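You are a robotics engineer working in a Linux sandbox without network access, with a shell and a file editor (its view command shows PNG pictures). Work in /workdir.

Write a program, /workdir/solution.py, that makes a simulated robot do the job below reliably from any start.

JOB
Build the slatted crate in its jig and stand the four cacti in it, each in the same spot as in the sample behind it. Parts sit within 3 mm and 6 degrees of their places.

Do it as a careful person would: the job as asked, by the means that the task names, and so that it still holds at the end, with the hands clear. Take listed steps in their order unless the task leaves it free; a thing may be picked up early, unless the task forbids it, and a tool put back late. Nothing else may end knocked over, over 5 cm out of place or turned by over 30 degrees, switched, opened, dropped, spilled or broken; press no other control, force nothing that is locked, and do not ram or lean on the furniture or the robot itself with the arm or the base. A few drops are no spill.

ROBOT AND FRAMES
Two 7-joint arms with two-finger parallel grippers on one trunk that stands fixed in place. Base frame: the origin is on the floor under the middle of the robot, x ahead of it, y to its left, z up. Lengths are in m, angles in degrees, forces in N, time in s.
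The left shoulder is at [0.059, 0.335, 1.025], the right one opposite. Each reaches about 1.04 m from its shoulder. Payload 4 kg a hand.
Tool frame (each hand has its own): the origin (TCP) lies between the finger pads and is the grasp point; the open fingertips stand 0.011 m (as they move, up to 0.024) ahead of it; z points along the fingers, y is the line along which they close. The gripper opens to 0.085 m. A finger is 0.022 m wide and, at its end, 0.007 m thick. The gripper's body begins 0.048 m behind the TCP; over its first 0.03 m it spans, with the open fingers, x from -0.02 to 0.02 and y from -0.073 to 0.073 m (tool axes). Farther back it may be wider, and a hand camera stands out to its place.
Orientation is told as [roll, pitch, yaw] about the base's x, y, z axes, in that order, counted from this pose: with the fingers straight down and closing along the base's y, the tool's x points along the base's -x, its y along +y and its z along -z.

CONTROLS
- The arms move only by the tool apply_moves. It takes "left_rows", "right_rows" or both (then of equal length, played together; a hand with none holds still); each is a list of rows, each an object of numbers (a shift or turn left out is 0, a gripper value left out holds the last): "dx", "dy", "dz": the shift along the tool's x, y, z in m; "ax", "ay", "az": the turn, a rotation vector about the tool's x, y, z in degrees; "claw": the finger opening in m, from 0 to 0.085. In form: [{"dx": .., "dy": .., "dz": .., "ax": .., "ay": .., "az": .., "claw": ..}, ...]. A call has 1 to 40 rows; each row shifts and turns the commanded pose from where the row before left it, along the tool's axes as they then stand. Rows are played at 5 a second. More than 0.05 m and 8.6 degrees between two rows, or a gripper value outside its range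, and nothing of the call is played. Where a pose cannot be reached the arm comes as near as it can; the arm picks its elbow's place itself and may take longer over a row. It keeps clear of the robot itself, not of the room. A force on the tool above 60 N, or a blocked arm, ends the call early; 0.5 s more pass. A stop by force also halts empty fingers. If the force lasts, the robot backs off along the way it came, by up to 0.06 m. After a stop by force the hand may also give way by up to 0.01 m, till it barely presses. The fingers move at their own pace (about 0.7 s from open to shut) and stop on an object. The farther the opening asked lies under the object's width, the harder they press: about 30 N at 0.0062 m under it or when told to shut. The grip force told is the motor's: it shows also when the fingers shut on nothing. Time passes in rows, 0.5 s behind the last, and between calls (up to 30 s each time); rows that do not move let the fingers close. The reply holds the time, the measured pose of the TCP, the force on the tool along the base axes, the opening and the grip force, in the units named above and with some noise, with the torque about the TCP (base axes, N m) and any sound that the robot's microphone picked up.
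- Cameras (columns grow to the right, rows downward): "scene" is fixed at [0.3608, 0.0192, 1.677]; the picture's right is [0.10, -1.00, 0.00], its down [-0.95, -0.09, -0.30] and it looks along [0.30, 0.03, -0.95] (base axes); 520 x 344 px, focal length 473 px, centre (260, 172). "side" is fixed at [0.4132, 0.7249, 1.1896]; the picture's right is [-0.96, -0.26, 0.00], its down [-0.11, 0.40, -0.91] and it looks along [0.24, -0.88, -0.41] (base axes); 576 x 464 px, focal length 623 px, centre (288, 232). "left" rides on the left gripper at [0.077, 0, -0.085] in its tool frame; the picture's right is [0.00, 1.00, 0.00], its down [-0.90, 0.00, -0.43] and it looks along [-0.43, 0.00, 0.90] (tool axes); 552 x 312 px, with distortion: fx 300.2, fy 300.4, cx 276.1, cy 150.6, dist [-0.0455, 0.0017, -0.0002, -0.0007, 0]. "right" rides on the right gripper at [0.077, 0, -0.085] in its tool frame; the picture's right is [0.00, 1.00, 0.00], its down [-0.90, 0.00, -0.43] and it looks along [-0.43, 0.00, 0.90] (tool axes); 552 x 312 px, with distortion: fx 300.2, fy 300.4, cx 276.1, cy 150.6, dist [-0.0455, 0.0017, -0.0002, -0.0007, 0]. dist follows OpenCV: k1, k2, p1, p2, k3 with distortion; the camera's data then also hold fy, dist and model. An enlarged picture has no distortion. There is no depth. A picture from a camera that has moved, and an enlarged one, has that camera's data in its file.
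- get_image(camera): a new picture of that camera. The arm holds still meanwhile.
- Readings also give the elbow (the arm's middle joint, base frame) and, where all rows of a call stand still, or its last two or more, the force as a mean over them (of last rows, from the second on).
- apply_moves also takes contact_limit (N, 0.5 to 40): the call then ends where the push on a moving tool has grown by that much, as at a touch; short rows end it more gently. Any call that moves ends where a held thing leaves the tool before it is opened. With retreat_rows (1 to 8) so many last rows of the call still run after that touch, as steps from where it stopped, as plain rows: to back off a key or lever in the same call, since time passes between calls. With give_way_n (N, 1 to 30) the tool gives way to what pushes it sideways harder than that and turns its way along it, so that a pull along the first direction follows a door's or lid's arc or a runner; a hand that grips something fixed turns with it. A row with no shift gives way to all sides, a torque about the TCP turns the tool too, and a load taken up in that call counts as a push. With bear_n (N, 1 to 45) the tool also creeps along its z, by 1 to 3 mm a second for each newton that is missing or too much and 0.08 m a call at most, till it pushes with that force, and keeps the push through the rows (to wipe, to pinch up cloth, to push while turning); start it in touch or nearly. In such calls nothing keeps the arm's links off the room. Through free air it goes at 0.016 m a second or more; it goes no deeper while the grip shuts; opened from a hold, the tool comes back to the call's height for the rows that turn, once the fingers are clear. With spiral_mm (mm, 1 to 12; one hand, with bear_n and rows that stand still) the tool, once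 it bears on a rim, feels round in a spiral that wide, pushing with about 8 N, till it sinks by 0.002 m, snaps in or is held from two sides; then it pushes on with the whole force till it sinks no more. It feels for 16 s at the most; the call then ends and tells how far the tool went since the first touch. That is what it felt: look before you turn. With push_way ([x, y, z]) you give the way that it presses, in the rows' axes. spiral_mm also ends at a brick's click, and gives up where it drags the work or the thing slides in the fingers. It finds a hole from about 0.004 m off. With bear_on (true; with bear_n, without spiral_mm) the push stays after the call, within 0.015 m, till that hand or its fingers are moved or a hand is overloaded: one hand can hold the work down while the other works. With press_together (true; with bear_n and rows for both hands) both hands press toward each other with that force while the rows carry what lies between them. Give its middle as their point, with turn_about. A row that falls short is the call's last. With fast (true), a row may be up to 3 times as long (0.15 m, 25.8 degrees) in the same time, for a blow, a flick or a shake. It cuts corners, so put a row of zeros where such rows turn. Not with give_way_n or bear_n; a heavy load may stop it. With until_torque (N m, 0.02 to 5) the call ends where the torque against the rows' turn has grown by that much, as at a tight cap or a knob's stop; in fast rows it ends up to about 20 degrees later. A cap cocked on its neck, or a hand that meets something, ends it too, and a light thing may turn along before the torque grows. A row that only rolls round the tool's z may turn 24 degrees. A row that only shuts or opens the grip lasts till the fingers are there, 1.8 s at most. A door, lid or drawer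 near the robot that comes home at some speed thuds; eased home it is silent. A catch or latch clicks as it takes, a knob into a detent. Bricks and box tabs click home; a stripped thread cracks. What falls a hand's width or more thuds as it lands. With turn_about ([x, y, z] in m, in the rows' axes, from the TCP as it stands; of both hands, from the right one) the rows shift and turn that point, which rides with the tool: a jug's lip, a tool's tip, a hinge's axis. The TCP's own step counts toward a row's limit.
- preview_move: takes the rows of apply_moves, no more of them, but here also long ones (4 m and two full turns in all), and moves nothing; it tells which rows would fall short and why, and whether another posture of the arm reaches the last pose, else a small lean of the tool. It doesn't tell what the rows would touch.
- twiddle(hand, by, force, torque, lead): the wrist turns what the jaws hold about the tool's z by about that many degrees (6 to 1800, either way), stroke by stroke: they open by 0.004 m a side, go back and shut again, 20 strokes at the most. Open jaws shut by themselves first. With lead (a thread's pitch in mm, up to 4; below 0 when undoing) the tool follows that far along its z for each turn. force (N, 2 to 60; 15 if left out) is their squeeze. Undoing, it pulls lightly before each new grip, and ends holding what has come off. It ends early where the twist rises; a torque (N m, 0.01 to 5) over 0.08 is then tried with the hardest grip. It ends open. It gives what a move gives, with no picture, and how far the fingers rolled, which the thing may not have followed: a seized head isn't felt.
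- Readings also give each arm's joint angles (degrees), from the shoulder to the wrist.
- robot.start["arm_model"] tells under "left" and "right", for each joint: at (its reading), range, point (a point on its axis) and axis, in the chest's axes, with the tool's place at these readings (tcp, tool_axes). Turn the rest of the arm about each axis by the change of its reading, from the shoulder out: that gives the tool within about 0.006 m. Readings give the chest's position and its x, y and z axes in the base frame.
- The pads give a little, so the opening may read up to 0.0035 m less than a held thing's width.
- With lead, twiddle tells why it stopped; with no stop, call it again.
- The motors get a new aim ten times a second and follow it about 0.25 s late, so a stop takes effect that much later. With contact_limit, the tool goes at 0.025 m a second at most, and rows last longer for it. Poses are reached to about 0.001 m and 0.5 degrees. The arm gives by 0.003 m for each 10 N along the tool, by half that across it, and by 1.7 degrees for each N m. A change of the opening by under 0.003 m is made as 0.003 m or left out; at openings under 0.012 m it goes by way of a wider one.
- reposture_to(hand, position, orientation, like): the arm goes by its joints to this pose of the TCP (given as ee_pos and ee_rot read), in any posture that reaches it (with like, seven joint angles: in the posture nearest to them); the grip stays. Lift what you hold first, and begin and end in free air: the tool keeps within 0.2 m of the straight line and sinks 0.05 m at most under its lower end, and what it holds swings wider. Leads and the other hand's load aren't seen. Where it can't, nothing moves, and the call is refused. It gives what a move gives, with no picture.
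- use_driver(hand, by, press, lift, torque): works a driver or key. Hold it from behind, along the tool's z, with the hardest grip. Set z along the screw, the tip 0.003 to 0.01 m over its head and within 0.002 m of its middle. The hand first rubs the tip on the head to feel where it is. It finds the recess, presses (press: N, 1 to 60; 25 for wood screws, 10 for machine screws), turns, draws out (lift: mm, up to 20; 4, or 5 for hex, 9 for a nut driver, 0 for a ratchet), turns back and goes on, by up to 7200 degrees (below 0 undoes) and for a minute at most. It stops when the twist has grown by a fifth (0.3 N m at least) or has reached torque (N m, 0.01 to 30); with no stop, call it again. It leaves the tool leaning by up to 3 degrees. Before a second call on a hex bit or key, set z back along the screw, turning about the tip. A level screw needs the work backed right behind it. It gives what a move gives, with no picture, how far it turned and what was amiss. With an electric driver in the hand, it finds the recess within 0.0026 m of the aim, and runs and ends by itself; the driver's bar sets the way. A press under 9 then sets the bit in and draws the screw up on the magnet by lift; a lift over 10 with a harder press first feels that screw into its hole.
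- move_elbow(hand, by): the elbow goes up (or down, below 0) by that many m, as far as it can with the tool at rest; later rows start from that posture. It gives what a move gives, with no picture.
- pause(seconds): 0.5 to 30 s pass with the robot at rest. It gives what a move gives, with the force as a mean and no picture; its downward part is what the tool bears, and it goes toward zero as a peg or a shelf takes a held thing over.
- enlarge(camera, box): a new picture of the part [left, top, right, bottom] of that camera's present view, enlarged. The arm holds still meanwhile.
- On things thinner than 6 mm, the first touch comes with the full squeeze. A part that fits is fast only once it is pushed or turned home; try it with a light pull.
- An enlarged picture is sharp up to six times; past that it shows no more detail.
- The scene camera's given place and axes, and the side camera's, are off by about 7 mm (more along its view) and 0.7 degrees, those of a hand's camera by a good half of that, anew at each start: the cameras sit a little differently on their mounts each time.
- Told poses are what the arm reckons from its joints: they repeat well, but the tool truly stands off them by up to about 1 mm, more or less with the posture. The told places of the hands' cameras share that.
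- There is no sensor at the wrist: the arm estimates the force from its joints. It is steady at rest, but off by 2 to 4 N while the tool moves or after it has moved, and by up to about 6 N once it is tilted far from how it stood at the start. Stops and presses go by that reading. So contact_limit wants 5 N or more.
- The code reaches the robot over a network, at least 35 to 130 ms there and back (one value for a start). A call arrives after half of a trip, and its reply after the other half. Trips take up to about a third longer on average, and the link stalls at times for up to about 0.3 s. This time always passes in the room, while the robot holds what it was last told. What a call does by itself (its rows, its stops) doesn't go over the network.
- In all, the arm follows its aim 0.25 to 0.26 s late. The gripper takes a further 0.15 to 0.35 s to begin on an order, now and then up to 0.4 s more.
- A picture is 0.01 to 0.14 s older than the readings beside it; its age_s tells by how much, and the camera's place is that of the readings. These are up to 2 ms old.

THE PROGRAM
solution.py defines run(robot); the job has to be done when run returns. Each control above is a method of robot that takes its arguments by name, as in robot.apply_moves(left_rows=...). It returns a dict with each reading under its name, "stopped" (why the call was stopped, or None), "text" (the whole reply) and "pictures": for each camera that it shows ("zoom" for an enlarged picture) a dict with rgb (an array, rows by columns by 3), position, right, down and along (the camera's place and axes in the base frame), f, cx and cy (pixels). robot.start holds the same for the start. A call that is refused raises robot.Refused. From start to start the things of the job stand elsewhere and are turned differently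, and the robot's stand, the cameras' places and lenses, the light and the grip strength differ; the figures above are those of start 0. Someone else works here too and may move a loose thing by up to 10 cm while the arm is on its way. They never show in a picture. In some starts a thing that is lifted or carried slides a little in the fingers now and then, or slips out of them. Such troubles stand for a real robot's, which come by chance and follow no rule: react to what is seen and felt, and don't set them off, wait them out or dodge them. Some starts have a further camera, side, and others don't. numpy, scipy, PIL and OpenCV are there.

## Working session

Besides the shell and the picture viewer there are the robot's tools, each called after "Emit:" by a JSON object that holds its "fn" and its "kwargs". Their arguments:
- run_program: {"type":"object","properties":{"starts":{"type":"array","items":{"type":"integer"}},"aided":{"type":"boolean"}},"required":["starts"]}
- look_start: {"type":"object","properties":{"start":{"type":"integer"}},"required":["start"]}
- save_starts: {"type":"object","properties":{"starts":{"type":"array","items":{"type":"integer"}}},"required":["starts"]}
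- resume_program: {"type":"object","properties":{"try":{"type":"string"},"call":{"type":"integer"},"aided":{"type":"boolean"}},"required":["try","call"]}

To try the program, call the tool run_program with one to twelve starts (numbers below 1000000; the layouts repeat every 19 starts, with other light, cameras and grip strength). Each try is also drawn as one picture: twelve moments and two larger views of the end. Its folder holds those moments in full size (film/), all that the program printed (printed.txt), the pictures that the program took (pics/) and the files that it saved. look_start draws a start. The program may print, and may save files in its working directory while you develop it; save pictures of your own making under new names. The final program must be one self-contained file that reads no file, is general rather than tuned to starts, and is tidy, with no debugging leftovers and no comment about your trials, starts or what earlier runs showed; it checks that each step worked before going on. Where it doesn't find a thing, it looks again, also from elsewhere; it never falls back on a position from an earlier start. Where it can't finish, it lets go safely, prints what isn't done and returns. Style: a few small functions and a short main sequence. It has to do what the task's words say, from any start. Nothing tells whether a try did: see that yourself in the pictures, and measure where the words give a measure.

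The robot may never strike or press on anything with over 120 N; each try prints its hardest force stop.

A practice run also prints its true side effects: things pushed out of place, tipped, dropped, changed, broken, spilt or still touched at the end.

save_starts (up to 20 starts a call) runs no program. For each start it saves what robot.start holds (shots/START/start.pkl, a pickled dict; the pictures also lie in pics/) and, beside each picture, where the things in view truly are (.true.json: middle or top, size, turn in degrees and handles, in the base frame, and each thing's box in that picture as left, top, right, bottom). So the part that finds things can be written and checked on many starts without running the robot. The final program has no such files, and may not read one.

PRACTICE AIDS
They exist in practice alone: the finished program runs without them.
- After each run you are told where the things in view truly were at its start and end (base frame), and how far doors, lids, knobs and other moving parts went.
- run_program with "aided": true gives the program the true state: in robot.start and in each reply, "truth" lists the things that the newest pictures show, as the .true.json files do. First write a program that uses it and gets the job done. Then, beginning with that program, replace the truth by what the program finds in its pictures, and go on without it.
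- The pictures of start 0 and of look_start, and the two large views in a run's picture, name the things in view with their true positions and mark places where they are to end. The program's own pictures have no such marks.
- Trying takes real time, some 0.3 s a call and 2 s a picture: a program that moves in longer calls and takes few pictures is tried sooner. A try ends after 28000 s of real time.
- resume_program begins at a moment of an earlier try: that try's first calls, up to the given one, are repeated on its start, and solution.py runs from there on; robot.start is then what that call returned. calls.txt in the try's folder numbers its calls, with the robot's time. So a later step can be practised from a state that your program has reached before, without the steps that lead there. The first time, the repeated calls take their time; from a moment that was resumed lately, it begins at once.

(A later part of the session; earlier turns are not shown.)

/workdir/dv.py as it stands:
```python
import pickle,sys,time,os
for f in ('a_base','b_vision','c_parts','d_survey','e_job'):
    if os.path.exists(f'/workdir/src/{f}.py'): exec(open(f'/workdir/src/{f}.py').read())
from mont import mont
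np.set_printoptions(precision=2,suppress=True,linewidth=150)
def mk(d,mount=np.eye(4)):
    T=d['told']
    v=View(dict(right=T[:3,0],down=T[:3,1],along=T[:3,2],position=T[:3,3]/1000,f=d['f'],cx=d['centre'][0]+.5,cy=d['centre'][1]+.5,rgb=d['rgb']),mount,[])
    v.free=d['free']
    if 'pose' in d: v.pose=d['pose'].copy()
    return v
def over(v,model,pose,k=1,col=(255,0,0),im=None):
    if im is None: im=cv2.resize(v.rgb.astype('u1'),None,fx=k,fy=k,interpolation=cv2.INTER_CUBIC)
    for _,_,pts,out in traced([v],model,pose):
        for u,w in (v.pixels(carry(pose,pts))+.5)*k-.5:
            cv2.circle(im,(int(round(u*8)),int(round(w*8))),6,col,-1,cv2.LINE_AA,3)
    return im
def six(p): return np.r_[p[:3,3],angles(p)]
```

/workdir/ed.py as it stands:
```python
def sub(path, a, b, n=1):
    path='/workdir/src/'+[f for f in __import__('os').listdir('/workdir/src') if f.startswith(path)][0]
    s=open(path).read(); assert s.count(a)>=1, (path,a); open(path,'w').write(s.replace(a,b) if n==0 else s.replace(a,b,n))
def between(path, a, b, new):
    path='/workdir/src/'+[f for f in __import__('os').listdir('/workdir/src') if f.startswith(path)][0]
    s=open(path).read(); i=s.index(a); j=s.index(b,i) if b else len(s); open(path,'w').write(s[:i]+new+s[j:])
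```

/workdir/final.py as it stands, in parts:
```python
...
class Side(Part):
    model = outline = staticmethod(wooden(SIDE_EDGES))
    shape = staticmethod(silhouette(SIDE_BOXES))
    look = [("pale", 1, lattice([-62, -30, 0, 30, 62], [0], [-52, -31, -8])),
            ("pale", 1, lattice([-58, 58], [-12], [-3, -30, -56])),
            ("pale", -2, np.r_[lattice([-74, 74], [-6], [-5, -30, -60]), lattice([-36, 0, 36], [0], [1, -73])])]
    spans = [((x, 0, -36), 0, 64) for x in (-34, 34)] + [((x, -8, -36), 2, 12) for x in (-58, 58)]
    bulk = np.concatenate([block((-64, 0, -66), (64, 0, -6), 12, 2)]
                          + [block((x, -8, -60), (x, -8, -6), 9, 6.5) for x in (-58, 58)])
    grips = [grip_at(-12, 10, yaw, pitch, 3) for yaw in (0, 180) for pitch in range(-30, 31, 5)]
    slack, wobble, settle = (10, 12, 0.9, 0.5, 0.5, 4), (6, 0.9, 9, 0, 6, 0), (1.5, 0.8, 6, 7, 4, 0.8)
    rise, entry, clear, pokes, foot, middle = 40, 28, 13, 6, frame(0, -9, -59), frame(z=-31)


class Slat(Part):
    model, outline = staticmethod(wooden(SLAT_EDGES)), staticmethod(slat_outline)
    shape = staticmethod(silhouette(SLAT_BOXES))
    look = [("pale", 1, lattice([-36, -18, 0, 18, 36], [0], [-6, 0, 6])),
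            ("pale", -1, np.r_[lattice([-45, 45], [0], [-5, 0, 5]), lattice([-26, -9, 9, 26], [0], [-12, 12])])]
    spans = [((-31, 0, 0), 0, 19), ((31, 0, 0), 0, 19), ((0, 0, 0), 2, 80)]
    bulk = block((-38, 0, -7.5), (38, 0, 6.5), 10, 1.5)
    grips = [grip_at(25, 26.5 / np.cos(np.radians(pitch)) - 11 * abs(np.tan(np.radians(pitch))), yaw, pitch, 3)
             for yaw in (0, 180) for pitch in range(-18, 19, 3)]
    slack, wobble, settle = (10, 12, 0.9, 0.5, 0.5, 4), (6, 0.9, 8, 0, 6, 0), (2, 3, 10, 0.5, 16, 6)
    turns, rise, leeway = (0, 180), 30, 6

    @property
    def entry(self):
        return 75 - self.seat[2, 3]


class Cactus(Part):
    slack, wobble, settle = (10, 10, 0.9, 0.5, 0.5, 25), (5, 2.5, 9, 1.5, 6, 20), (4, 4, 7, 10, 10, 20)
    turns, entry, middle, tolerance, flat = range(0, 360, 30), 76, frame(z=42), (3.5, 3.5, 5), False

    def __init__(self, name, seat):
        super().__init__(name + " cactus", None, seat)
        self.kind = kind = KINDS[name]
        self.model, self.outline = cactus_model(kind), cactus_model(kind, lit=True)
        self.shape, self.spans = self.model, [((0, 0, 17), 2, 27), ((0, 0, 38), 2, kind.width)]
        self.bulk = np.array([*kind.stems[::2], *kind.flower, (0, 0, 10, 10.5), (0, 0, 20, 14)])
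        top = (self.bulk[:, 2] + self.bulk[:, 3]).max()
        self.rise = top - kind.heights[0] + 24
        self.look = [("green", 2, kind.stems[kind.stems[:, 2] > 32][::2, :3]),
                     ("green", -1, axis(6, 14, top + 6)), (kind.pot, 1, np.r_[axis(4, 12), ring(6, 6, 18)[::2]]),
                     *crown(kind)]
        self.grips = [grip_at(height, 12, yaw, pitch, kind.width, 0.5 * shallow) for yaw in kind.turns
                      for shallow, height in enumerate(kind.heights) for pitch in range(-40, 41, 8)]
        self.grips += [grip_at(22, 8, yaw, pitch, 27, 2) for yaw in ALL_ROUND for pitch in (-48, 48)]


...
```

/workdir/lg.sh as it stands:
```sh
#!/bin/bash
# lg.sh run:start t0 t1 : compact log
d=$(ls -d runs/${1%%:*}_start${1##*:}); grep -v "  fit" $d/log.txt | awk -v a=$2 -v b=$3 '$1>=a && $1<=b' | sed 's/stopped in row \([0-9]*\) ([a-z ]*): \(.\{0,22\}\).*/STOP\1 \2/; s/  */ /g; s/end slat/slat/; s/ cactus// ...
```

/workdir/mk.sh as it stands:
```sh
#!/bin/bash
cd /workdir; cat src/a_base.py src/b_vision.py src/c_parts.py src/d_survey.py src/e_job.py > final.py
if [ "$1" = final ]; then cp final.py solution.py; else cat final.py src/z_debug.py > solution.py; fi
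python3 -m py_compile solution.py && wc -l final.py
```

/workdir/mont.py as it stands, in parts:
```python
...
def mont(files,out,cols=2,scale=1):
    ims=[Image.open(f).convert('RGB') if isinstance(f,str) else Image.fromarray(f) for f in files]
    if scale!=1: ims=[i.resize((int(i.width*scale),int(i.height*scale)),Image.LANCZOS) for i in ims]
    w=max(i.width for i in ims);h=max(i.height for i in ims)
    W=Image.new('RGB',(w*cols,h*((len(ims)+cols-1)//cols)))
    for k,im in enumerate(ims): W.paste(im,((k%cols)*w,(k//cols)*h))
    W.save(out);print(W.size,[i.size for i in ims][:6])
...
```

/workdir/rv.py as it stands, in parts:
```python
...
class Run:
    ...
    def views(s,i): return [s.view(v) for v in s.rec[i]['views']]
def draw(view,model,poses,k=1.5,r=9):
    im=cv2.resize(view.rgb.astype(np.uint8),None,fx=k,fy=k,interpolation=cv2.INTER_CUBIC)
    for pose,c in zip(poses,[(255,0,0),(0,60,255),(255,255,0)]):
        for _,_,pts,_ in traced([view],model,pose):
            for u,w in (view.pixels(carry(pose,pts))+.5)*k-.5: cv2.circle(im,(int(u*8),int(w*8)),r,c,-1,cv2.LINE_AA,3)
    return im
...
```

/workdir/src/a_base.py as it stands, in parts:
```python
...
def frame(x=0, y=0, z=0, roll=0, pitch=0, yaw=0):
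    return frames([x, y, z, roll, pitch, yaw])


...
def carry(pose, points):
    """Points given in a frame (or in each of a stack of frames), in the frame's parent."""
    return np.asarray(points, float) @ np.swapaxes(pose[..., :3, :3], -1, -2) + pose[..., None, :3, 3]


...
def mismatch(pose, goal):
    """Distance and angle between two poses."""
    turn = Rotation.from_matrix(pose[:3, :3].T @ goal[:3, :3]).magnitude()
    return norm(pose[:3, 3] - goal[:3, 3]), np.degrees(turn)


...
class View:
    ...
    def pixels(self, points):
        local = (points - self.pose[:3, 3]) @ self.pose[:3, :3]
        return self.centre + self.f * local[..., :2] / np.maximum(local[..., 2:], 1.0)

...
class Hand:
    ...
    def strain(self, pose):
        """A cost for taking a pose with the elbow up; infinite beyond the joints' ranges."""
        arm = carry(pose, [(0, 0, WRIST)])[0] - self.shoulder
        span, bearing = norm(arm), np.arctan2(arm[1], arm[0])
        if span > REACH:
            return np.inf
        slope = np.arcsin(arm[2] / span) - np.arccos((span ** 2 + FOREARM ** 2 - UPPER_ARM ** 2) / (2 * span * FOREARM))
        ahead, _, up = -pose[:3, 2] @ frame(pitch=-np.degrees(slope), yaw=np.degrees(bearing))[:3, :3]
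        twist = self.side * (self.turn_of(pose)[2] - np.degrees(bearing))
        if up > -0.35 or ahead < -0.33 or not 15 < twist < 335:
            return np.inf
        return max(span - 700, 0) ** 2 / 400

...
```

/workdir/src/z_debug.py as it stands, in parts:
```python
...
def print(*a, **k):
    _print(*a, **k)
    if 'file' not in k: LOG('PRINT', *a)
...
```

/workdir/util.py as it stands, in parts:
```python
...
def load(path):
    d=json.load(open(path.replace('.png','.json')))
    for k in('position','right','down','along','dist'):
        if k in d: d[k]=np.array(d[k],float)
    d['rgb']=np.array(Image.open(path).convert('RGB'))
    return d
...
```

View /workdir/v/0.png

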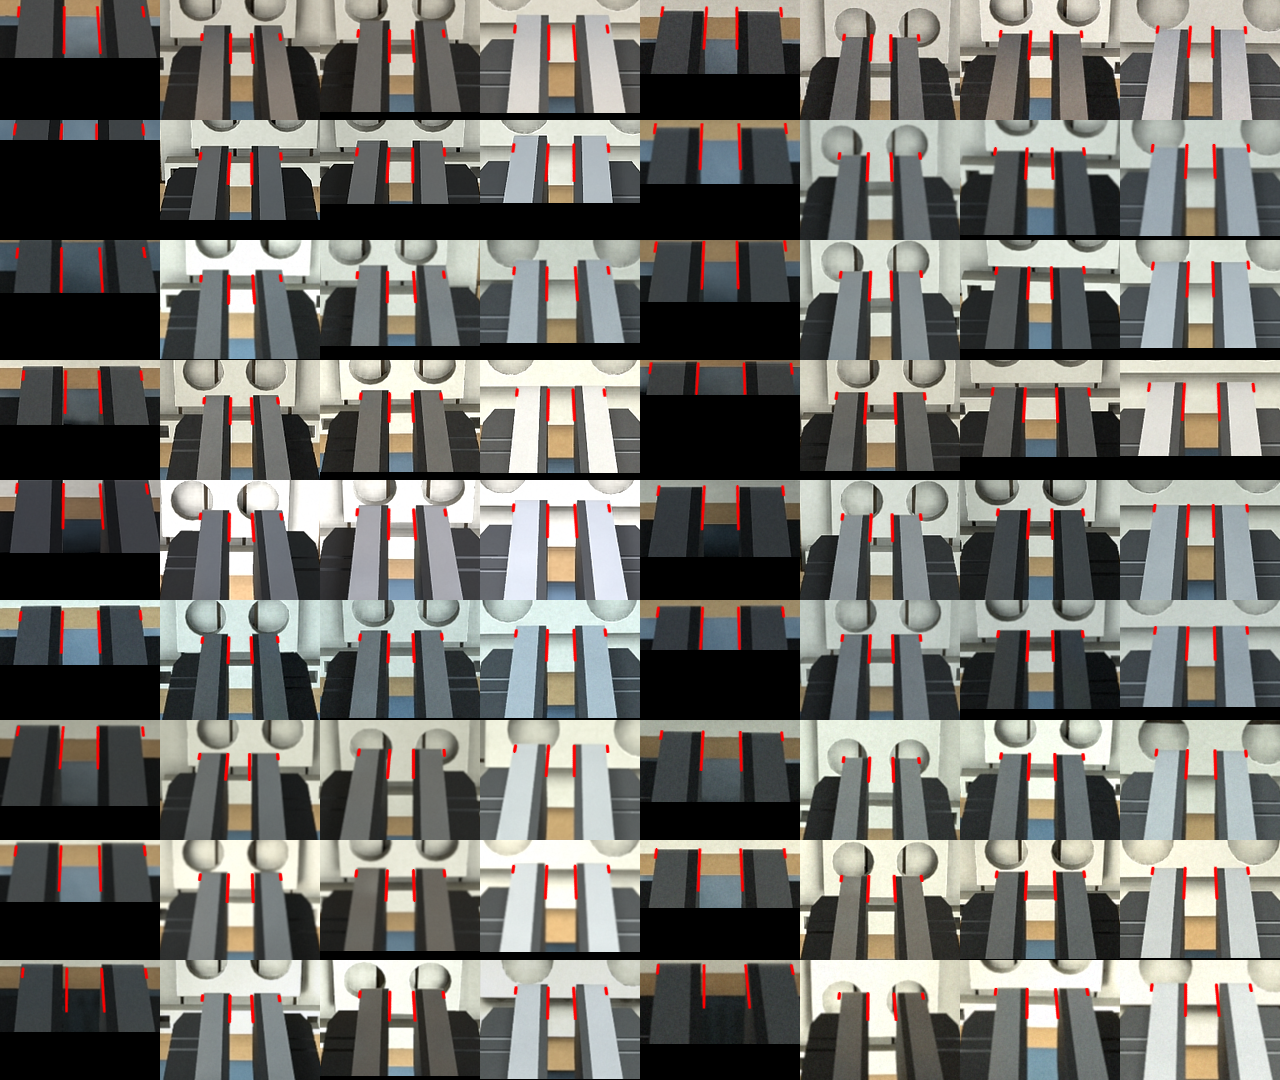

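```bash
cd /workdir && python3 - <<'E'
from ed import *
sub('c','(6, 0.9, 9, 0, 6, 0)','(6, 0.4, 9, 0, 6, 0)')
sub('c','(6, 0.9, 8, 0, 6, 0)','(6, 0.4, 8, 0, 6, 0)')
sub('a','max(span - 700, 0) ** 2 / 400','max(span - 680, 0) ** 2 / 700')
E
for s in 12 13; do t=$(grep "state.*saguaro" runs/028_start$s/log.txt | head -1 | awk '{print $1}'); ./lg.sh 028:$s $t 9999 | head -48; done
```

```text
 765 L166 judge [438, 439] cluster d [-1. -0.1 -0.3 -0.6 0.8 6.9] 0.67 [659.7 -14.5 738.6 -0.6 0.8 63.6] true [660. -13. 779.] top 818 yaw 63.0 tilt 0
 765 state 439 saguaro
 765 plan saguaro 1.5 right [0 16. -146.4] [0 16. -190.3] 12.5 [695.5 32.2 738.9] 0.9s
 782 L167 look_ov [445] saguaro d [-2.2 -0.3 0.1 0.1 -0.1 5.2] 0.77 [683.5 -217.2 730.1 0.1 -0.1 -132.3] true [684. -217. 777.] top 823 yaw -132.0 tilt 0
 786 #447 r 8 [680. -218.6 807.1] F [-0.7, -1.1, -0.1] w 25.1 g 0.0 
 788 #448 r [680. -218.7 807.3] F [-0.4, -1.1, -0.2] w 11.9 g 19.9 
 808 L170 measure [457, 458] saguaro d [1.3 -0.6 2.7 -0.1 2. -0.6] 0.68 [696.8 31.7 817.2 0.3 2. 178.3] true [696. 32. 861.] top 908 yaw -180.0 tilt 0
 808 L171 measure [457, 458] saguaro d [0.8 -0.2 -2.5 -0.1 0.6 -6.7] 0.24 [685.1 34.7 812.8 -1.5 -9.2 172.4] true [696. 32. 861.] top 908 yaw -180.0 tilt 0
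 808 L172 measure [457, 458] saguaro d [2. -0.3 2.6 -0.2 -7.1 3.1] 0.75 [697.1 31.7 817.1 0.4 2.9 -178. ] true [696. 32. 861.] top 908 yaw -180.0 tilt 0
 811 L175 measure [460, 461] saguaro d [-1.2 -0.4 0.5 -0.2 -1.3 1. ] 0.70 [694.2 32.2 814.6 0 -1.4 179.4] true [696. 32. 858.] top 906 yaw 180.0 tilt 3
 811 L176 measure [460, 461] saguaro d [-2.9 -0.1 0.3 0 6.2 -2.9] 0.72 [693.3 32.3 814.7 -0.3 -3.8 175.6] true [696. 32. 858.] top 906 yaw 180.0 tilt 3
 811 L177 measure [460, 461] saguaro d [0.4 -0.2 1.3 0 -9. -0.8] 0.75 [694.9 31.7 815.4 0.5 0.9 177.6] true [696. 32. 858.] top 906 yaw 180.0 tilt 3
 817 #463 r 7 [695.4 32.4 816.9] F [-0.9, -0.8, 4.1] w 11.9 g 19.3 
 819 #464 r 7 [695.5 32.5 816.9] F [-0.8, -0.7, 2.4] w 11.9 g 19.5 STOP6 the force on the tool 
 825 L180 measure [467, 468] saguaro d [-1. 0 -1.1 0 -1.7 -3.7] 0.75 [694.8 32.7 813.6 -0.3 -1.6 174.9] true [697. 32. 857.] top 905 yaw -180.0 tilt 4
 825 L181 measure [467, 468] saguaro d [-3.3 0.1 -1.4 0 5. -3.1] 0.71 [693.7 32.9 813.7 -0.7 -4.8 175.6] true [697. 32. 857.] top 905 yaw -180.0 tilt 4
 825 L182 measure [467, 468] saguaro d [2.1 -0.1 -0.7 0 -6.9 4.4] 0.63 [696.6 32.2 813.9 0.5 3.2 -176.9] true [697. 32. 857.] top 905 yaw -180.0 tilt 4
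 832 #470 r 7 [693.1 32.4 817.4] F [0.5, 0.5, 0.9] w 11.9 g 19.8 
 834 #471 r 7 [693.4 32.9 816.6] F [0.7, -0.6, 0.3] w 11.9 g 19.7 STOP7 the force on the tool 
 840 L185 measure [474, 475] saguaro d [0.3 -0.1 0.4 -0.1 1.9 7.5] 0.76 [697.1 32.5 815.5 0.2 1.7 -173.8] true [696. 32. 859.] top 906 yaw -178.0 tilt 1
 840 L186 measure [474, 475] saguaro d [-2.9 0.2 0 0 7.3 -6.9] 0.71 [695.5 33. 815.4 -0.5 -2.9 171.9] true [696. 32. 859.] top 906 yaw -178.0 tilt 1
 840 L187 measure [474, 475] saguaro d [1.4 -0.2 0.4 -0.1 -6.7 2.5] 0.73 [697.5 32.6 815.6 0.4 3.1 -178.8] true [696. 32. 859.] top 906 yaw -178.0 tilt 1
 847 #477 r 7 [693.6 32.3 816.3] F [-0.4, -0.6, 2.3] w 11.9 g 19.4 
 848 #478 r 7 [693.5 32.3 816.3] F [-0.3, -0.2, 1.1] w 11.9 g 19.7 STOP6 the force on the tool 
 854 L190 measure [481, 482] saguaro d [0.1 -0.3 0.6 -0.2 -0.2 2.8] 0.76 [695.3 31.7 814.9 -0.1 -0.3 -178.4] true [695. 31. 858.] top 905 yaw -178.0 tilt 1
 854 L191 measure [481, 482] saguaro d [-2.4 -0.5 -0.3 0 6.4 -0.8] 0.71 [694.2 32.1 814.2 -0.4 -3.8 178. ] true [695. 31. 858.] top 905 yaw -178.0 tilt 1
 854 L192 measure [481, 482] saguaro d [0.6 -0.2 0.3 -0.1 -9.5 -5.7] 0.76 [695.5 31.7 814.5 0.2 0.3 173. ] true [695. 31. 858.] top 905 yaw -178.0 tilt 1
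 861 #484 r 7 [695.1 32.8 816.5] F [-1.2, 0.2, 3.5] w 11.9 g 19.7 
 862 #485 r 7 [695. 32.9 816.5] F [-0.7, 0.6, 1.7] w 11.9 g 19.6 STOP5 the force on the tool 
 868 L195 measure [488, 489] saguaro d [-0.2 -0.1 -0.4 -0.1 -0.3 0.9] 0.76 [696.6 32.3 815.1 0.3 -0.1 179.7] true [696. 32. 858.] top 905 yaw -178.0 tilt 1
 868 L196 measure [488, 489] saguaro d [-2.9 -0.5 -1.1 0 5.9 3.9] 0.71 [695.3 32.5 814.7 -0.2 -3.8 -177.3] true [696. 32. 858.] top 905 yaw -178.0 tilt 1
 868 L197 measure [488, 489] saguaro d [2.4 -0.2 -0.6 -0.1 -6.4 2.7] 0.68 [698. 32.3 814.9 0.9 3.8 -178.5] true [696. 32. 858.] top 905 yaw -178.0 tilt 1
 875 #491 r 7 [693.1 32.4 816.1] F [-1.0, 1.3, 3.3] w 11.9 g 19.6 
 877 #492 r 7 [693.1 32.3 816.1] F [-0.5, 0.0, 1.5] w 11.9 g 20.0 STOP5 the force on the tool 
 882 L200 measure [495, 496] saguaro d [-0.2 0 -0.4 -0.2 -0.4 -7.9] 0.80 [694.7 32.2 815.3 -0.1 -0.4 170.8] true [694. 32. 859.] top 906 yaw -178.0 tilt 1
 882 L201 measure [495, 496] saguaro d [-3. 0.2 -0.7 -0.3 5.7 -6.1] 0.73 [693.5 32.6 815.3 -0.7 -4.2 172.6] true [694. 32. 859.] top 906 yaw -178.0 tilt 1
 882 L202 measure [495, 496] saguaro d [0.9 -0.3 -0.9 -0.2 -9. -6.1] 0.77 [695.1 32.2 814.8 0.2 0.9 172.5] true [694. 32. 859.] top 906 yaw -178.0 tilt 1
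 889 #498 r 7 [694.4 31.8 816.6] F [-0.4, -0.4, 0.8] w 11.9 g 18.8 
 891 #499 r 7 [694.5 32.1 816.2] F [-0.2, -0.1, 1.7] w 11.9 g 19.5 STOP5 the force on the tool 
 892 #500 r [694.5 32.1 816.1] F [-0.1, -0.2, 1.4] w 18.9 g 0.0 
 895 L205 judge [502, 503] saguaro d [-0.1 0.4 1.1 0.2 -0.8 9.4] 0.69 [695.5 31.7 740.1 0.2 -0.8 -179.7] true [696. 32. 786.] top 832 yaw -178.0 tilt 0
 916 L208 judge [513, 514] barrel d [0.2 0.6 0.3 1.2 -0.3 -1.3] 0.66 [660.2 32.4 739.8 0.3 0.4 -17.3] true [660. 32. 769.] top 798 yaw -2.0 tilt 0
 916 L209 judge [513, 514] column d [-0.8 0.1 0.2 0.9 1. 5.5] 0.84 [694.9 -14.1 741.9 0.2 1.3 -11.6] true [696. -14. 781.] top 822 yaw 73.0 tilt 0
 916 L210 judge [513, 514] cluster d [-0.5 -1.4 0.7 -1.2 0.1 -0.7] 0.44 [660.8 -15.5 739.3 -1.8 0.9 62.9] true [659. -14. 779.] top 818 yaw 63.0 tilt 0
 916 L211 judge [513, 514] saguaro d [-1.3 0.1 -1. -0.2 1.1 0.7] 0.76 [696.8 31.7 739.1 0 0.3 -178.9] true [696. 32. 786.] top 832 yaw -178.0 tilt 0
 927 END [(' side', [0.722, 0.009, 0.773], 0), ('floor', [0.678, 0.009, 0.742], 0), (' side', [0.634, 0.009, 0.773], 0)]
 927 real time 1115
 922 L230 judge [540, 541] cluster d [0.7 0.8 0.6 0 0.6 0.3] 0.71 [661. 38.2 739.5 0 0.6 7.6] true [662. 37. 779.] top 818 yaw 9.0 tilt 0
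 922 state 541 saguaro
 922 plan saguaro 4.0 right [0 32. -110.2] [0 32. -188.3] 12.5 [695.1 83.5 738.9] 0.7s
 940 L231 look_ov [547] saguaro d [1.6 -0.4 -0.4 0.2 0.1 -4.5] 0.84 [818.3 -123.8 729.6 0.2 0.1 -105.7] true [818. -124. 777.] top 823 yaw -106.0 tilt 0
 945 #549 r 8 [815.4 -130.7 813.3] F [1.7, 1.0, 3.9] w 22.4 g 0.0 
 947 #550 r [815.3 -130.4 813.6] F [-0.7, -0.1, 2.7] w 12.0 g 25.6 
 968 L234 measure [559, 560] saguaro d [-0.6 -1.1 3.8 0 -0.3 -4.1] 0.63 [695.5 85.8 818.6 -0.1 -0.3 176.3] true [696. 84. 862.] top 909 yaw -179.0 tilt 0
 968 L235 measure [559, 560] saguaro d [-0.2 0.5 -2.3 -0.2 -0.7 3.7] 0.43 [681.8 85.5 813.7 -1.9 -10.6 -175.7] true [696. 84. 862.] top 909 yaw -179.0 tilt 0
 968 L236 measure [559, 560] saguaro d [2.9 -1.6 1.7 0.3 -5.6 -4.4] 0.49 [697.8 85.2 816.6 1. 4.2 176.1] true [696. 84. 862.] top 909 yaw -179.0 tilt 0
 971 L239 measure [562, 563] saguaro d [0 -0.9 0.7 -0.5 -0.1 -1.8] 0.65 [695.7 83.8 815.7 -0.4 0.2 178.6] true [696. 82. 859.] top 905 yaw -179.0 tilt 0
 971 L240 measure [562, 563] saguaro d [1.1 0.4 -4.1 0 0.6 3.8] 0.43 [683.3 83. 811.7 -1.4 -9.1 -175.7] true [696. 82. 859.] top 905 yaw -179.0 tilt 0
 971 L241 measure [562, 563] saguaro d [1.7 1.3 -1.1 -0.7 -7.5 13.7] 0.63 [696.7 82.4 813.9 -0.2 2.8 -166. ] true [696. 82. 859.] top 905 yaw -179.0 tilt 0
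 978 #565 r 7 [687.1 83.3 822.5] F [0.5, -0.2, 7.5] w 12.0 g 24.8 
 980 #566 r 7 [687.3 83.4 822.5] F [1.5, -1.3, 6.1] w 12.0 g 24.9 STOP6 the force on the tool 
 986 L244 measure [569, 570] saguaro d [0.3 0.8 -2. -0.3 0 7.6] 0.72 [695.3 82.9 814.4 0.2 0.1 -171.6] true [695. 82. 859.] top 906 yaw -179.0 tilt 1
 986 L245 measure [569, 570] saguaro d [1.5 0.8 -5.2 0.7 0.1 3.5] 0.44 [682.4 82.9 812.1 -0.4 -9.9 -175.7] true [695. 82. 859.] top 906 yaw -179.0 tilt 1
 986 L246 measure [569, 570] saguaro d [-1.1 -1.1 -8.1 -0.7 -4.2 -7.3] 0.33 [703.6 83.2 808.7 0.7 5.9 173.5] true [695. 82. 859.] top 906 yaw -179.0 tilt 1
 989 L249 measure [572, 573] saguaro d [-0.4 -1.2 2.3 -0.5 -0.4 -1.1] 0.63 [695.4 84.7 817.2 0 0 179.7] true [695. 82. 860.] top 907 yaw -179.0 tilt 1
 989 L250 measure [572, 573] saguaro d [0.3 -0.8 -3.7 -0.1 2.4 -1.3] 0.36 [686. 85.4 811.8 -0.8 -7.2 179.6] true [695. 82. 860.] top 907 yaw -179.0 tilt 1
 989 L251 measure [572, 573] saguaro d [1.8 1.4 -1.6 0 -6.7 14.6] 0.49 [697.4 82.4 813.5 1. 3.6 -164.6] true [695. 82. 860.] top 907 yaw -179.0 tilt 1
 992 L254 measure [575, 576] saguaro d [0.3 -1.7 0 -0.2 0 -6.5] 0.61 [695.4 83.7 814.8 0.3 -0.1 174.3] true [695. 81. 857.] top 904 yaw -179.0 tilt 1
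 992 L255 measure [575, 576] saguaro d [1.2 -0.7 -1.3 -0.3 3.4 -0.7] 0.32 [686.7 84.2 814. -0.8 -6.5 -179.8] true [695. 81. 857.] top 904 yaw -179.0 tilt 1
 992 L256 measure [575, 576] saguaro d [2.4 1.4 -3.9 -0.3 -6.1 13. ] 0.44 [697.6 81.5 811. 0.8 3.8 -166.3] true [695. 81. 857.] top 904 yaw -179.0 tilt 1
 999 #578 r 7 [687. 82.3 822.1] F [2.0, -0.1, 6.6] w 12.0 g 25.2 
 1001 #579 r 7 [687. 82.4 822.2] F [2.7, 0.3, 4.9] w 12.0 g 25.5 STOP6 the force on the tool 
 1007 L259 measure [582, 583] saguaro d [0.6 -1.2 -0.6 -0.2 -0.2 -1.8] 0.62 [693.8 83.4 813.8 -0.2 -0.2 179. ] true [693. 81. 857.] top 904 yaw -178.0 tilt 0
 1007 L260 measure [582, 583] saguaro d [1.4 0 -6.2 -0.4 2.3 2.5] 0.34 [684.1 83.2 808.7 -1.6 -7.5 -176.5] true [693. 81. 857.] top 904 yaw -178.0 tilt 0
 1007 L261 measure [582, 583] saguaro d [3.9 -0.6 -3.8 0.5 -4.5 1.6] 0.48 [697. 81.6 810.8 1.3 5.4 -177.5] true [693. 81. 857.] top 904 yaw -178.0 tilt 0
 1014 #585 r 7 [686.5 82.4 822.3] F [0.1, -0.9, 3.8] w 12.0 g 24.8 
 1016 #586 r 7 [686.6 82.8 822.2] F [0.5, -0.8, 5.2] w 12.0 g 24.7 STOP6 the force on the tool 
 1022 L264 measure [589, 590] saguaro d [-0.8 0.5 -2. -0.5 0.1 4.7] 0.67 [695.9 81.7 813.4 -0.1 0.4 -174.4] true [695. 81. 858.] top 905 yaw -178.0 tilt 0
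 1022 L265 measure [589, 590] saguaro d [0.9 0.3 -4. -0.2 2.5 6.2] 0.30 [685.3 82.1 812.1 -1.1 -7.1 -172.8] true [695. 81. 858.] top 905 yaw -178.0 tilt 0
 1022 L266 measure [589, 590] saguaro d [3.4 1.4 -2.1 -0.4 -3.8 12.7] 0.58 [698.9 81.8 813.7 0.8 6.4 -166.4] true [695. 81. 858.] top 905 yaw -178.0 tilt 0
 1029 #592 r 7 [686.6 84.5 824.4] F [0.7, 0.2, 5.6] w 12.0 g 24.6 
 1031 #593 r 7 [686.8 84.6 822.2] F [0.6, -1.0, 5.4] w 12.0 g 24.9 STOP8 the force on the tool 
 1033 #594 r [686.8 84.6 822.1] F [0.5, -0.8, 5.0] w 18.8 g 0.0 
 1036 L269 judge [596, 597] saguaro d [0.3 0.9 -2.6 1.1 0.2 -0.4] 0.75 [694.9 82.5 736.3 1.1 0.2 -175.1] true [694. 83. 786.] top 832 yaw -178.0 tilt 0
 1058 L272 judge [607, 608] barrel d [0.6 0.1 0.6 0.6 -1.6 -4.8] 0.71 [660.8 83.4 740.9 1.3 -1.3 -11.4] true [660. 82. 769.] top 798 yaw -30.0 tilt 0
 1058 L273 judge [607, 608] column d [-0.9 0.2 0.3 0.1 0.7 -0.8] 0.80 [694.5 37.4 741.8 0.2 1.3 7.5] true [695. 36. 781.] top 822 yaw -144.0 tilt 0
 1058 L274 judge [607, 608] cluster d [1.9 0.3 0.3 0.2 -2.4 -2.2] 0.48 [662.9 38.8 739.8 0.2 -1.7 5.5] true [661. 37. 779.] top 818 yaw 9.0 tilt 0
 1058 L275 judge [607, 608] saguaro d [-2.2 0.1 3.5 -0.2 2.1 -2.3] 0.73 [697. 82.6 739.8 0.9 2.4 -177.4] true [694. 83. 786.] top 832 yaw -178.0 tilt 0
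 1070 END [(' side', [0.721, 0.059, 0.773], 0), ('floor', [0.677, 0.059, 0.742], 0), (' side', [0.634, 0.059, 0.773], 0)]
 1070 real time 1220
```

```bash
cd /workdir && cat > t51.py <<'E'
# in-hand measurement errors against the truth
import sys
from rv import *
H={'barrel':30,'column':42,'cluster':40,'saguaro':47}
E={}
for d in sorted(glob.glob('runs/'+sys.argv[1]+'_start*')):
    if not os.path.exists(d+'/rec.pkl'): continue
    rec=pickle.load(open(d+'/rec.pkl','rb'))['rec']
    L={int(l.split()[1][1:]):l for l in open(d+'/log.txt') if len(l.split())>2 and l.split()[2]=='measure'}
    ids=sorted(L); row={}
    for i in ids[::3]:
        sc=[float(L[j].split('] ')[2].split()[0])-0.005*mismatch(rec[j]['pose'],rec[i]['guess'])[1] for j in (i,i+1,i+2)]
        R=rec[i+int(np.argmax(sc))]; k=R['name'].split()[0]
        if k not in H or not R['truth']: continue
        x=[x for x in R['truth'] if k in x['name']]
        if not x: continue
        e=carry(R['pose'],[(0,0,H[k])])[0]-1000*np.array(x[0]['centre']); E.setdefault(k,[]).append(e); row.setdefault(k[:3],[]).append(round(e[2],1))
    print(d[5:],{k:[float(x) for x in v] for k,v in row.items()})
for k,v in E.items(): print(k,len(v),np.median(v,0),np.std(v,0))
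E
python3 t51.py '0[23]*'
```

```text
020_start2 {'bar': [0.8], 'col': [0.5], 'clu': [1.0, 0.6, 0.5, 0.0, 0.6, 1.3]}
020_start3 {'bar': [1.2], 'col': [1.4], 'clu': [-5.0, -4.1], 'sag': [2.2, 2.3]}
020_start5 {'bar': [1.6], 'col': [1.8], 'clu': [-0.2], 'sag': [3.9, 3.0]}
020_start9 {'bar': [1.5], 'col': [1.6, 2.5], 'clu': [0.0, 1.0, 1.9, 2.1, 0.1, 3.6, 7.0, 3.1, 1.0]}
021_start3 {}
021_start7 {}
022_start3 {}
023_start3 {}
024_start0 {'bar': [1.1], 'col': [0.1, 0.9], 'clu': [0.3], 'sag': [2.2]}
024_start1 {'bar': [0.3], 'col': [0.7, 2.5], 'clu': [0.9, 1.1], 'sag': [1.8]}
024_start16 {}
024_start7 {'bar': [-0.2], 'col': [1.2], 'clu': [1.3], 'sag': [2.7]}
025_start16 {}
026_start7 {'bar': [0.1], 'col': [1.7], 'clu': [1.3, 0.7, 1.7], 'sag': [2.2]}
027_start10 {'bar': [83.7, 0.8, 1.3], 'col': [1.9], 'clu': [2.8, 0.6], 'sag': [1.9, 2.1]}
027_start16 {'bar': [0.8], 'col': [2.4], 'clu': [2.1], 'sag': [4.5, 2.1]}
027_start17 {'bar': [1.7], 'col': [3.4], 'clu': [4.2, 5.8, 2.0, 1.0], 'sag': [2.3]}
027_start4 {'bar': [1.1], 'col': [1.0], 'clu': [0.5, 3.5, 0.3, -0.4], 'sag': [0.9]}
028_start11 {'bar': [0.2], 'col': [0.7], 'clu': [-3.1], 'sag': [2.6]}
028_start12 {'bar': [1.4], 'col': [1.2], 'clu': [1.4], 'sag': [3.1, 4.4, 3.5, 3.5, 3.9, 4.1, 3.3]}
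028_start13 {'bar': [0.3], 'col': [-0.3], 'clu': [1.9], 'sag': [3.6, 3.7, 2.4, 4.2, 4.8, 3.8, 2.4]}
028_start15 {}
030_start15 {'bar': [1.3], 'col': [1.6], 'clu': [1.6], 'sag': [3.5, 4.4, 2.9]}
031_start15 {}
032_start15 {}
barrel 18 [-0.44  0.52  1.14] [18.04 22.12 18.96]
column 19 [0.19 0.04 1.44] [0.94 0.62 0.89]
cluster 40 [ 0.24 -0.05  1.  ] [1.06 0.76 2.14]
saguaro 32 [0.   0.57 3.04] [0.93 0.81 0.94]
```

```bash
cd /workdir && cat > t52.py <<'E'
import sys
from rv import *
ims=[]
for a in sys.argv[1:]:
    n,i=a.split('/'); r=Run(n); R=r.rec[int(i)]; part=Cactus(R['name'].split()[0],frame())
    x=[x for x in R['truth'] if R['name'].split()[0] in x['name']][0]
    for v in r.views(int(i)):
        k=2.2; im=draw(v,part.outline,[R['pose']],k,7); c=(v.pixels(carry(R['pose'],[(0,0,40)]))[0]*k).astype(int)
        ims.append(cv2.copyMakeBorder(im,300,300,300,300,0)[c[1]+300-230:c[1]+300+230,c[0]+300-160:c[0]+300+160])
mont(ims,'v/a.png',4,1)
E
python3 t52.py 028:12/185 028:12/200 028:13/244 028:13/264
```

```text
(1280, 920) [(320, 460), (320, 460), (320, 460), (320, 460), (320, 460), (320, 460)]
```

View /workdir/v/a.png

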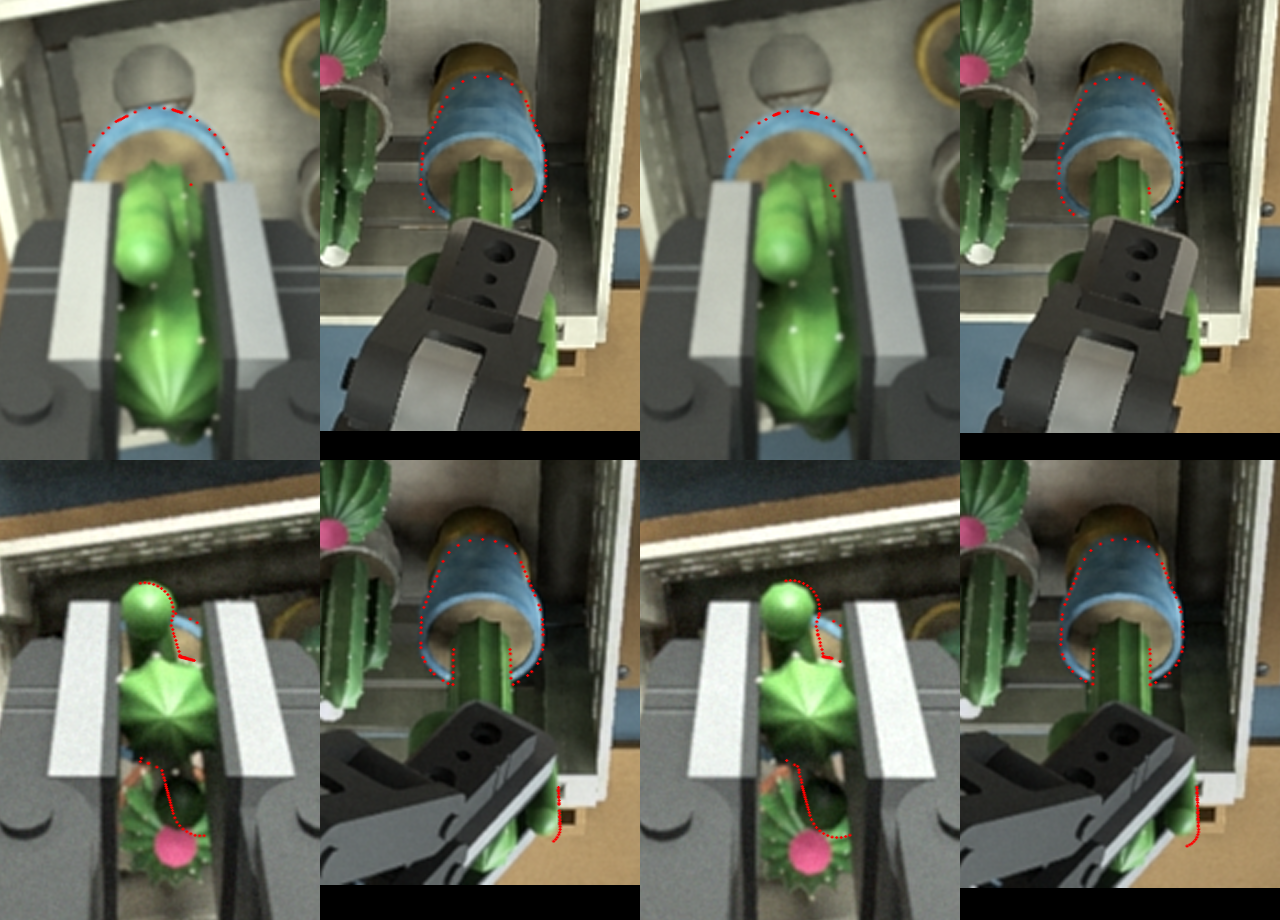

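```bash
cd /workdir && grep -c ok /tmp/a; grep FAIL /tmp/a | cut -c1-60; pkill -f t44.py; python3 - <<'E'
from ed import *
sub('c','''    turns, entry, middle, tolerance, flat = range(0, 360, 30), 76, frame(z=42), (3.5, 3.5, 5), False
''','''    turns, entry, leeway = range(0, 360, 30), 76, 4.5
    middle, tolerance, flat = frame(z=42), (3.5, 3.5, 5), False
''')
E
./mk.sh
```

```text
24
4 -90 [ 855.8 -177.   -30.1] ('FAIL', [('bar', 803, -35, 22)
5 -90 [ 874.1 -173.   -31.1] ('FAIL', [('bar', 841, -36, -92
17 60 [852.8   6.4  28.1] ('FAIL', [('bar', 924, -104, 75), 
20 -90 [853.  -93.4  11. ] ('FAIL', [('bar', 571, -346, -53)
21 -90 [ 842.4 -109.2  -11.4] ('FAIL', [('bar', 937, -325, -
23 10 [839.9 -56.2  29.2] ('FAIL', [('bar', 609, -124, 89), 
29 10 [834.  -77.8   6.7] ('FAIL', [('bar', 916, -279, 80), 
30 60 [859.   36.7 -19. ] ('FAIL', [('bar', 553, -26, -170),
32 60 [894.  118.6  18.2] ('FAIL', [('bar', 651, -194, -98),
1432 final.py
```

Emit:
{"fn": "run_program", "kwargs": {"starts": [21,22,24,25], "aided": true}}

```text
start 21: the program ran to its end; ended at 1130 s after 670 calls; force stops 0; side effects: none; picture: runs/033_start21/film.png
truly, at the start (base frame, m): slatted crate side middle [0.726, -0.185, 0.769], turned -90.0 degrees; slatted crate side middle [0.774, -0.185, 0.769], turned -90.0 degrees; eared end slat middle [0.626, 0.231, 0.744], turned -90.0 degrees; eared end slat middle [0.626, 0.195, 0.744], turned -90.0 degrees; eared end slat middle [0.626, 0.159, 0.744], turned -90.0 degrees; eared end slat middle [0.74, 0.231, 0.744], turned -90.0 degrees; eared end slat middle [0.74, 0.195, 0.744], turned -90.0 degrees; eared end slat middle [0.74, 0.159, 0.744], turned -90.0 degrees; big potted barrel cactus middle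 [0.522, -0.072, 0.76], turned -165.0 degrees; big potted cluster cactus middle [0.744, 0.125, 0.77], turned -147.0 degrees; big potted saguaro cactus middle [0.869, -0.12, 0.777], turned -65.0 degrees; big potted column cactus middle [0.623, -0.227, 0.772], turned 62.0 degrees; dresser cornice middle [0.537, 0.4, 0.739], turned -90.0 degrees; dresser shelf middle [0.601, 0.385, 0.748], turned -90.0 degrees; crate floor middle [0.678, 0.01, 0.742], turned -90.0 degrees; dresser shelf middle [0.659, 0.385, 0.748], turned -90.0 degrees
truly, at the end (base frame, m): slatted crate side middle [0.634, 0.01, 0.773], turned 89.0 degrees; slatted crate side middle [0.722, 0.009, 0.773], turned -90.0 degrees; eared end slat middle [0.678, -0.049, 0.795], turned -90.0 degrees; eared end slat middle [0.678, -0.049, 0.776], turned -91.0 degrees; eared end slat middle [0.678, -0.049, 0.757], turned -90.0 degrees; eared end slat middle [0.679, 0.067, 0.795], turned -91.0 degrees; eared end slat middle [0.678, 0.067, 0.776], turned -90.0 degrees; eared end slat middle [0.678, 0.067, 0.757], turned -90.0 degrees; big potted barrel cactus middle [0.661, 0.032, 0.769], turned 156.0 degrees; big potted cluster cactus middle [0.659, -0.014, 0.779], turned -84.0 degrees; big potted saguaro cactus middle [0.695, 0.031, 0.786], turned -30.0 degrees; big potted column cactus middle [0.695, -0.013, 0.781], turned 62.0 degrees; dresser cornice middle [0.537, 0.4, 0.739], turned -90.0 degrees; dresser shelf middle [0.601, 0.385, 0.748], turned -90.0 degrees; dresser shelf middle [0.659, 0.385, 0.748], turned -90.0 degrees; plate rack middle [0.74, 0.385, 0.787], turned -90.0 degrees

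start 22: the program ran to its end; ended at 1343 s after 822 calls; force stops 0; side effects: none; picture: runs/033_start22/film.png
truly, at the start (base frame, m): slatted crate side middle [0.726, -0.135, 0.769], turned -90.0 degrees; slatted crate side middle [0.774, -0.135, 0.769], turned -90.0 degrees; eared end slat middle [0.626, 0.281, 0.744], turned -90.0 degrees; eared end slat middle [0.626, 0.245, 0.744], turned -90.0 degrees; eared end slat middle [0.626, 0.209, 0.744], turned -90.0 degrees; eared end slat middle [0.74, 0.281, 0.744], turned -90.0 degrees; eared end slat middle [0.74, 0.245, 0.744], turned -90.0 degrees; eared end slat middle [0.74, 0.209, 0.744], turned -90.0 degrees; big potted barrel cactus middle [0.529, -0.147, 0.76], turned -141.0 degrees; big potted cluster cactus middle [0.644, -0.049, 0.77], turned -152.0 degrees; big potted saguaro cactus middle [0.528, 0.031, 0.777], turned -56.0 degrees; big potted column cactus middle [0.521, 0.161, 0.772], turned -138.0 degrees; dresser cornice middle [0.537, 0.45, 0.739], turned -90.0 degrees; dresser shelf middle [0.601, 0.435, 0.748], turned -90.0 degrees; dresser shelf middle [0.659, 0.435, 0.748], turned -90.0 degrees; plate rack middle [0.74, 0.435, 0.787], turned -90.0 degrees
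truly, at the end (base frame, m): slatted crate side middle [0.635, 0.059, 0.773], turned 90.0 degrees; slatted crate side middle [0.723, 0.059, 0.773], turned -90.0 degrees; eared end slat middle [0.679, 0.001, 0.795], turned -90.0 degrees; eared end slat middle [0.679, 0.001, 0.776], turned -90.0 degrees; eared end slat middle [0.679, 0.001, 0.757], turned -90.0 degrees; eared end slat middle [0.679, 0.118, 0.795], turned -90.0 degrees; eared end slat middle [0.679, 0.117, 0.776], turned -90.0 degrees; eared end slat middle [0.679, 0.117, 0.757], turned -90.0 degrees; big potted barrel cactus middle [0.661, 0.082, 0.769], turned -127.0 degrees; big potted cluster cactus middle [0.661, 0.036, 0.779], turned -96.0 degrees; big potted saguaro cactus middle [0.697, 0.082, 0.786], turned -29.0 degrees; big potted column cactus middle [0.696, 0.037, 0.781], turned -110.0 degrees; dresser cornice middle [0.537, 0.45, 0.739], turned -90.0 degrees; dresser shelf middle [0.601, 0.435, 0.748], turned -90.0 degrees; dresser shelf middle [0.659, 0.435, 0.748], turned -90.0 degrees; plate rack middle [0.74, 0.435, 0.787], turned -90.0 degrees
end slat: the fingers did not get hold of it
end slat: it slipped out of the fingers
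end slat: it has turned too far in the fingers

start 24: the program ran to its end; ended at 1233 s after 762 calls; force stops 0; side effects: none; picture: runs/033_start24/film.png
truly, at the start (base frame, m): slatted crate side middle [0.726, -0.135, 0.769], turned -90.0 degrees; slatted crate side middle [0.774, -0.135, 0.769], turned -90.0 degrees; eared end slat middle [0.626, 0.281, 0.744], turned -90.0 degrees; eared end slat middle [0.626, 0.245, 0.744], turned -90.0 degrees; eared end slat middle [0.626, 0.209, 0.744], turned -90.0 degrees; eared end slat middle [0.74, 0.281, 0.744], turned -90.0 degrees; eared end slat middle [0.74, 0.245, 0.744], turned -90.0 degrees; eared end slat middle [0.74, 0.209, 0.744], turned -90.0 degrees; big potted barrel cactus middle [0.599, -0.036, 0.76], turned -99.0 degrees; big potted cluster cactus middle [0.542, -0.222, 0.77], turned -105.0 degrees; big potted saguaro cactus middle [0.536, -0.162, 0.777], turned -160.0 degrees; big potted column cactus middle [0.611, 0.174, 0.772], turned 138.0 degrees; dresser shelf middle [0.601, 0.435, 0.748], turned -90.0 degrees; dresser cornice middle [0.537, 0.45, 0.739], turned -90.0 degrees; crate floor middle [0.678, 0.06, 0.742], turned -90.0 degrees; dresser shelf middle [0.659, 0.435, 0.748], turned -90.0 degrees
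truly, at the end (base frame, m): slatted crate side middle [0.635, 0.059, 0.773], turned 90.0 degrees; slatted crate side middle [0.723, 0.059, 0.773], turned -90.0 degrees; eared end slat middle [0.679, 0.001, 0.795], turned -90.0 degrees; eared end slat middle [0.679, 0.001, 0.776], turned -90.0 degrees; eared end slat middle [0.679, 0.001, 0.757], turned -90.0 degrees; eared end slat middle [0.679, 0.117, 0.795], turned -90.0 degrees; eared end slat middle [0.679, 0.117, 0.776], turned -90.0 degrees; eared end slat middle [0.679, 0.117, 0.757], turned -90.0 degrees; big potted barrel cactus middle [0.662, 0.082, 0.769], turned -106.0 degrees; big potted cluster cactus middle [0.661, 0.036, 0.779], turned -56.0 degrees; big potted saguaro cactus middle [0.695, 0.081, 0.786], turned -177.0 degrees; big potted column cactus middle [0.697, 0.037, 0.781], turned 112.0 degrees; dresser cornice middle [0.537, 0.45, 0.739], turned -90.0 degrees; dresser shelf middle [0.601, 0.435, 0.748], turned -90.0 degrees; dresser shelf middle [0.659, 0.435, 0.748], turned -90.0 degrees; plate rack middle [0.74, 0.435, 0.787], turned -90.0 degrees

start 25: the program ran to its end; ended at 1218 s after 746 calls; force stops 0; side effects: none; picture: runs/033_start25/film.png
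truly, at the start (base frame, m): slatted crate side middle [0.726, -0.235, 0.769], turned -90.0 degrees; slatted crate side middle [0.774, -0.235, 0.769], turned -90.0 degrees; eared end slat middle [0.626, 0.181, 0.744], turned -90.0 degrees; eared end slat middle [0.626, 0.145, 0.744], turned -90.0 degrees; eared end slat middle [0.626, 0.109, 0.744], turned -90.0 degrees; eared end slat middle [0.74, 0.181, 0.744], turned -90.0 degrees; eared end slat middle [0.74, 0.145, 0.744], turned -90.0 degrees; eared end slat middle [0.74, 0.109, 0.744], turned -90.0 degrees; big potted barrel cactus middle [0.761, -0.087, 0.76], turned -64.0 degrees; big potted cluster cactus middle [0.625, -0.25, 0.77], turned 29.0 degrees; big potted saguaro cactus middle [0.507, -0.221, 0.777], turned 47.0 degrees; big potted column cactus middle [0.567, -0.017, 0.772], turned -119.0 degrees; dresser cornice middle [0.537, 0.35, 0.739], turned -90.0 degrees; dresser shelf middle [0.601, 0.335, 0.748], turned -90.0 degrees; dresser shelf middle [0.659, 0.335, 0.748], turned -90.0 degrees; plate rack middle [0.74, 0.335, 0.787], turned -90.0 degrees
truly, at the end (base frame, m): slatted crate side middle [0.634, -0.041, 0.773], turned 90.0 degrees; slatted crate side middle [0.722, -0.041, 0.773], turned -90.0 degrees; eared end slat middle [0.678, -0.099, 0.795], turned -90.0 degrees; eared end slat middle [0.678, -0.099, 0.776], turned -90.0 degrees; eared end slat middle [0.678, -0.099, 0.757], turned -90.0 degrees; eared end slat middle [0.678, 0.017, 0.795], turned -90.0 degrees; eared end slat middle [0.678, 0.017, 0.776], turned -90.0 degrees; eared end slat middle [0.678, 0.017, 0.757], turned -90.0 degrees; big potted barrel cactus middle [0.661, -0.018, 0.769], turned -68.0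 degrees; big potted cluster cactus middle [0.66, -0.063, 0.779], turned 8.0 degrees; big potted saguaro cactus middle [0.695, -0.017, 0.786], turned -1.0 degrees; big potted column cactus middle [0.695, -0.065, 0.781], turned -137.0 degrees; dresser cornice middle [0.537, 0.35, 0.739], turned -90.0 degrees; dresser shelf middle [0.601, 0.335, 0.748], turned -90.0 degrees; dresser shelf middle [0.659, 0.335, 0.748], turned -90.0 degrees; dresser base middle [0.668, 0.525, 0.765], turned -90.0 degrees
cluster cactus: it has turned too far in the fingers
```

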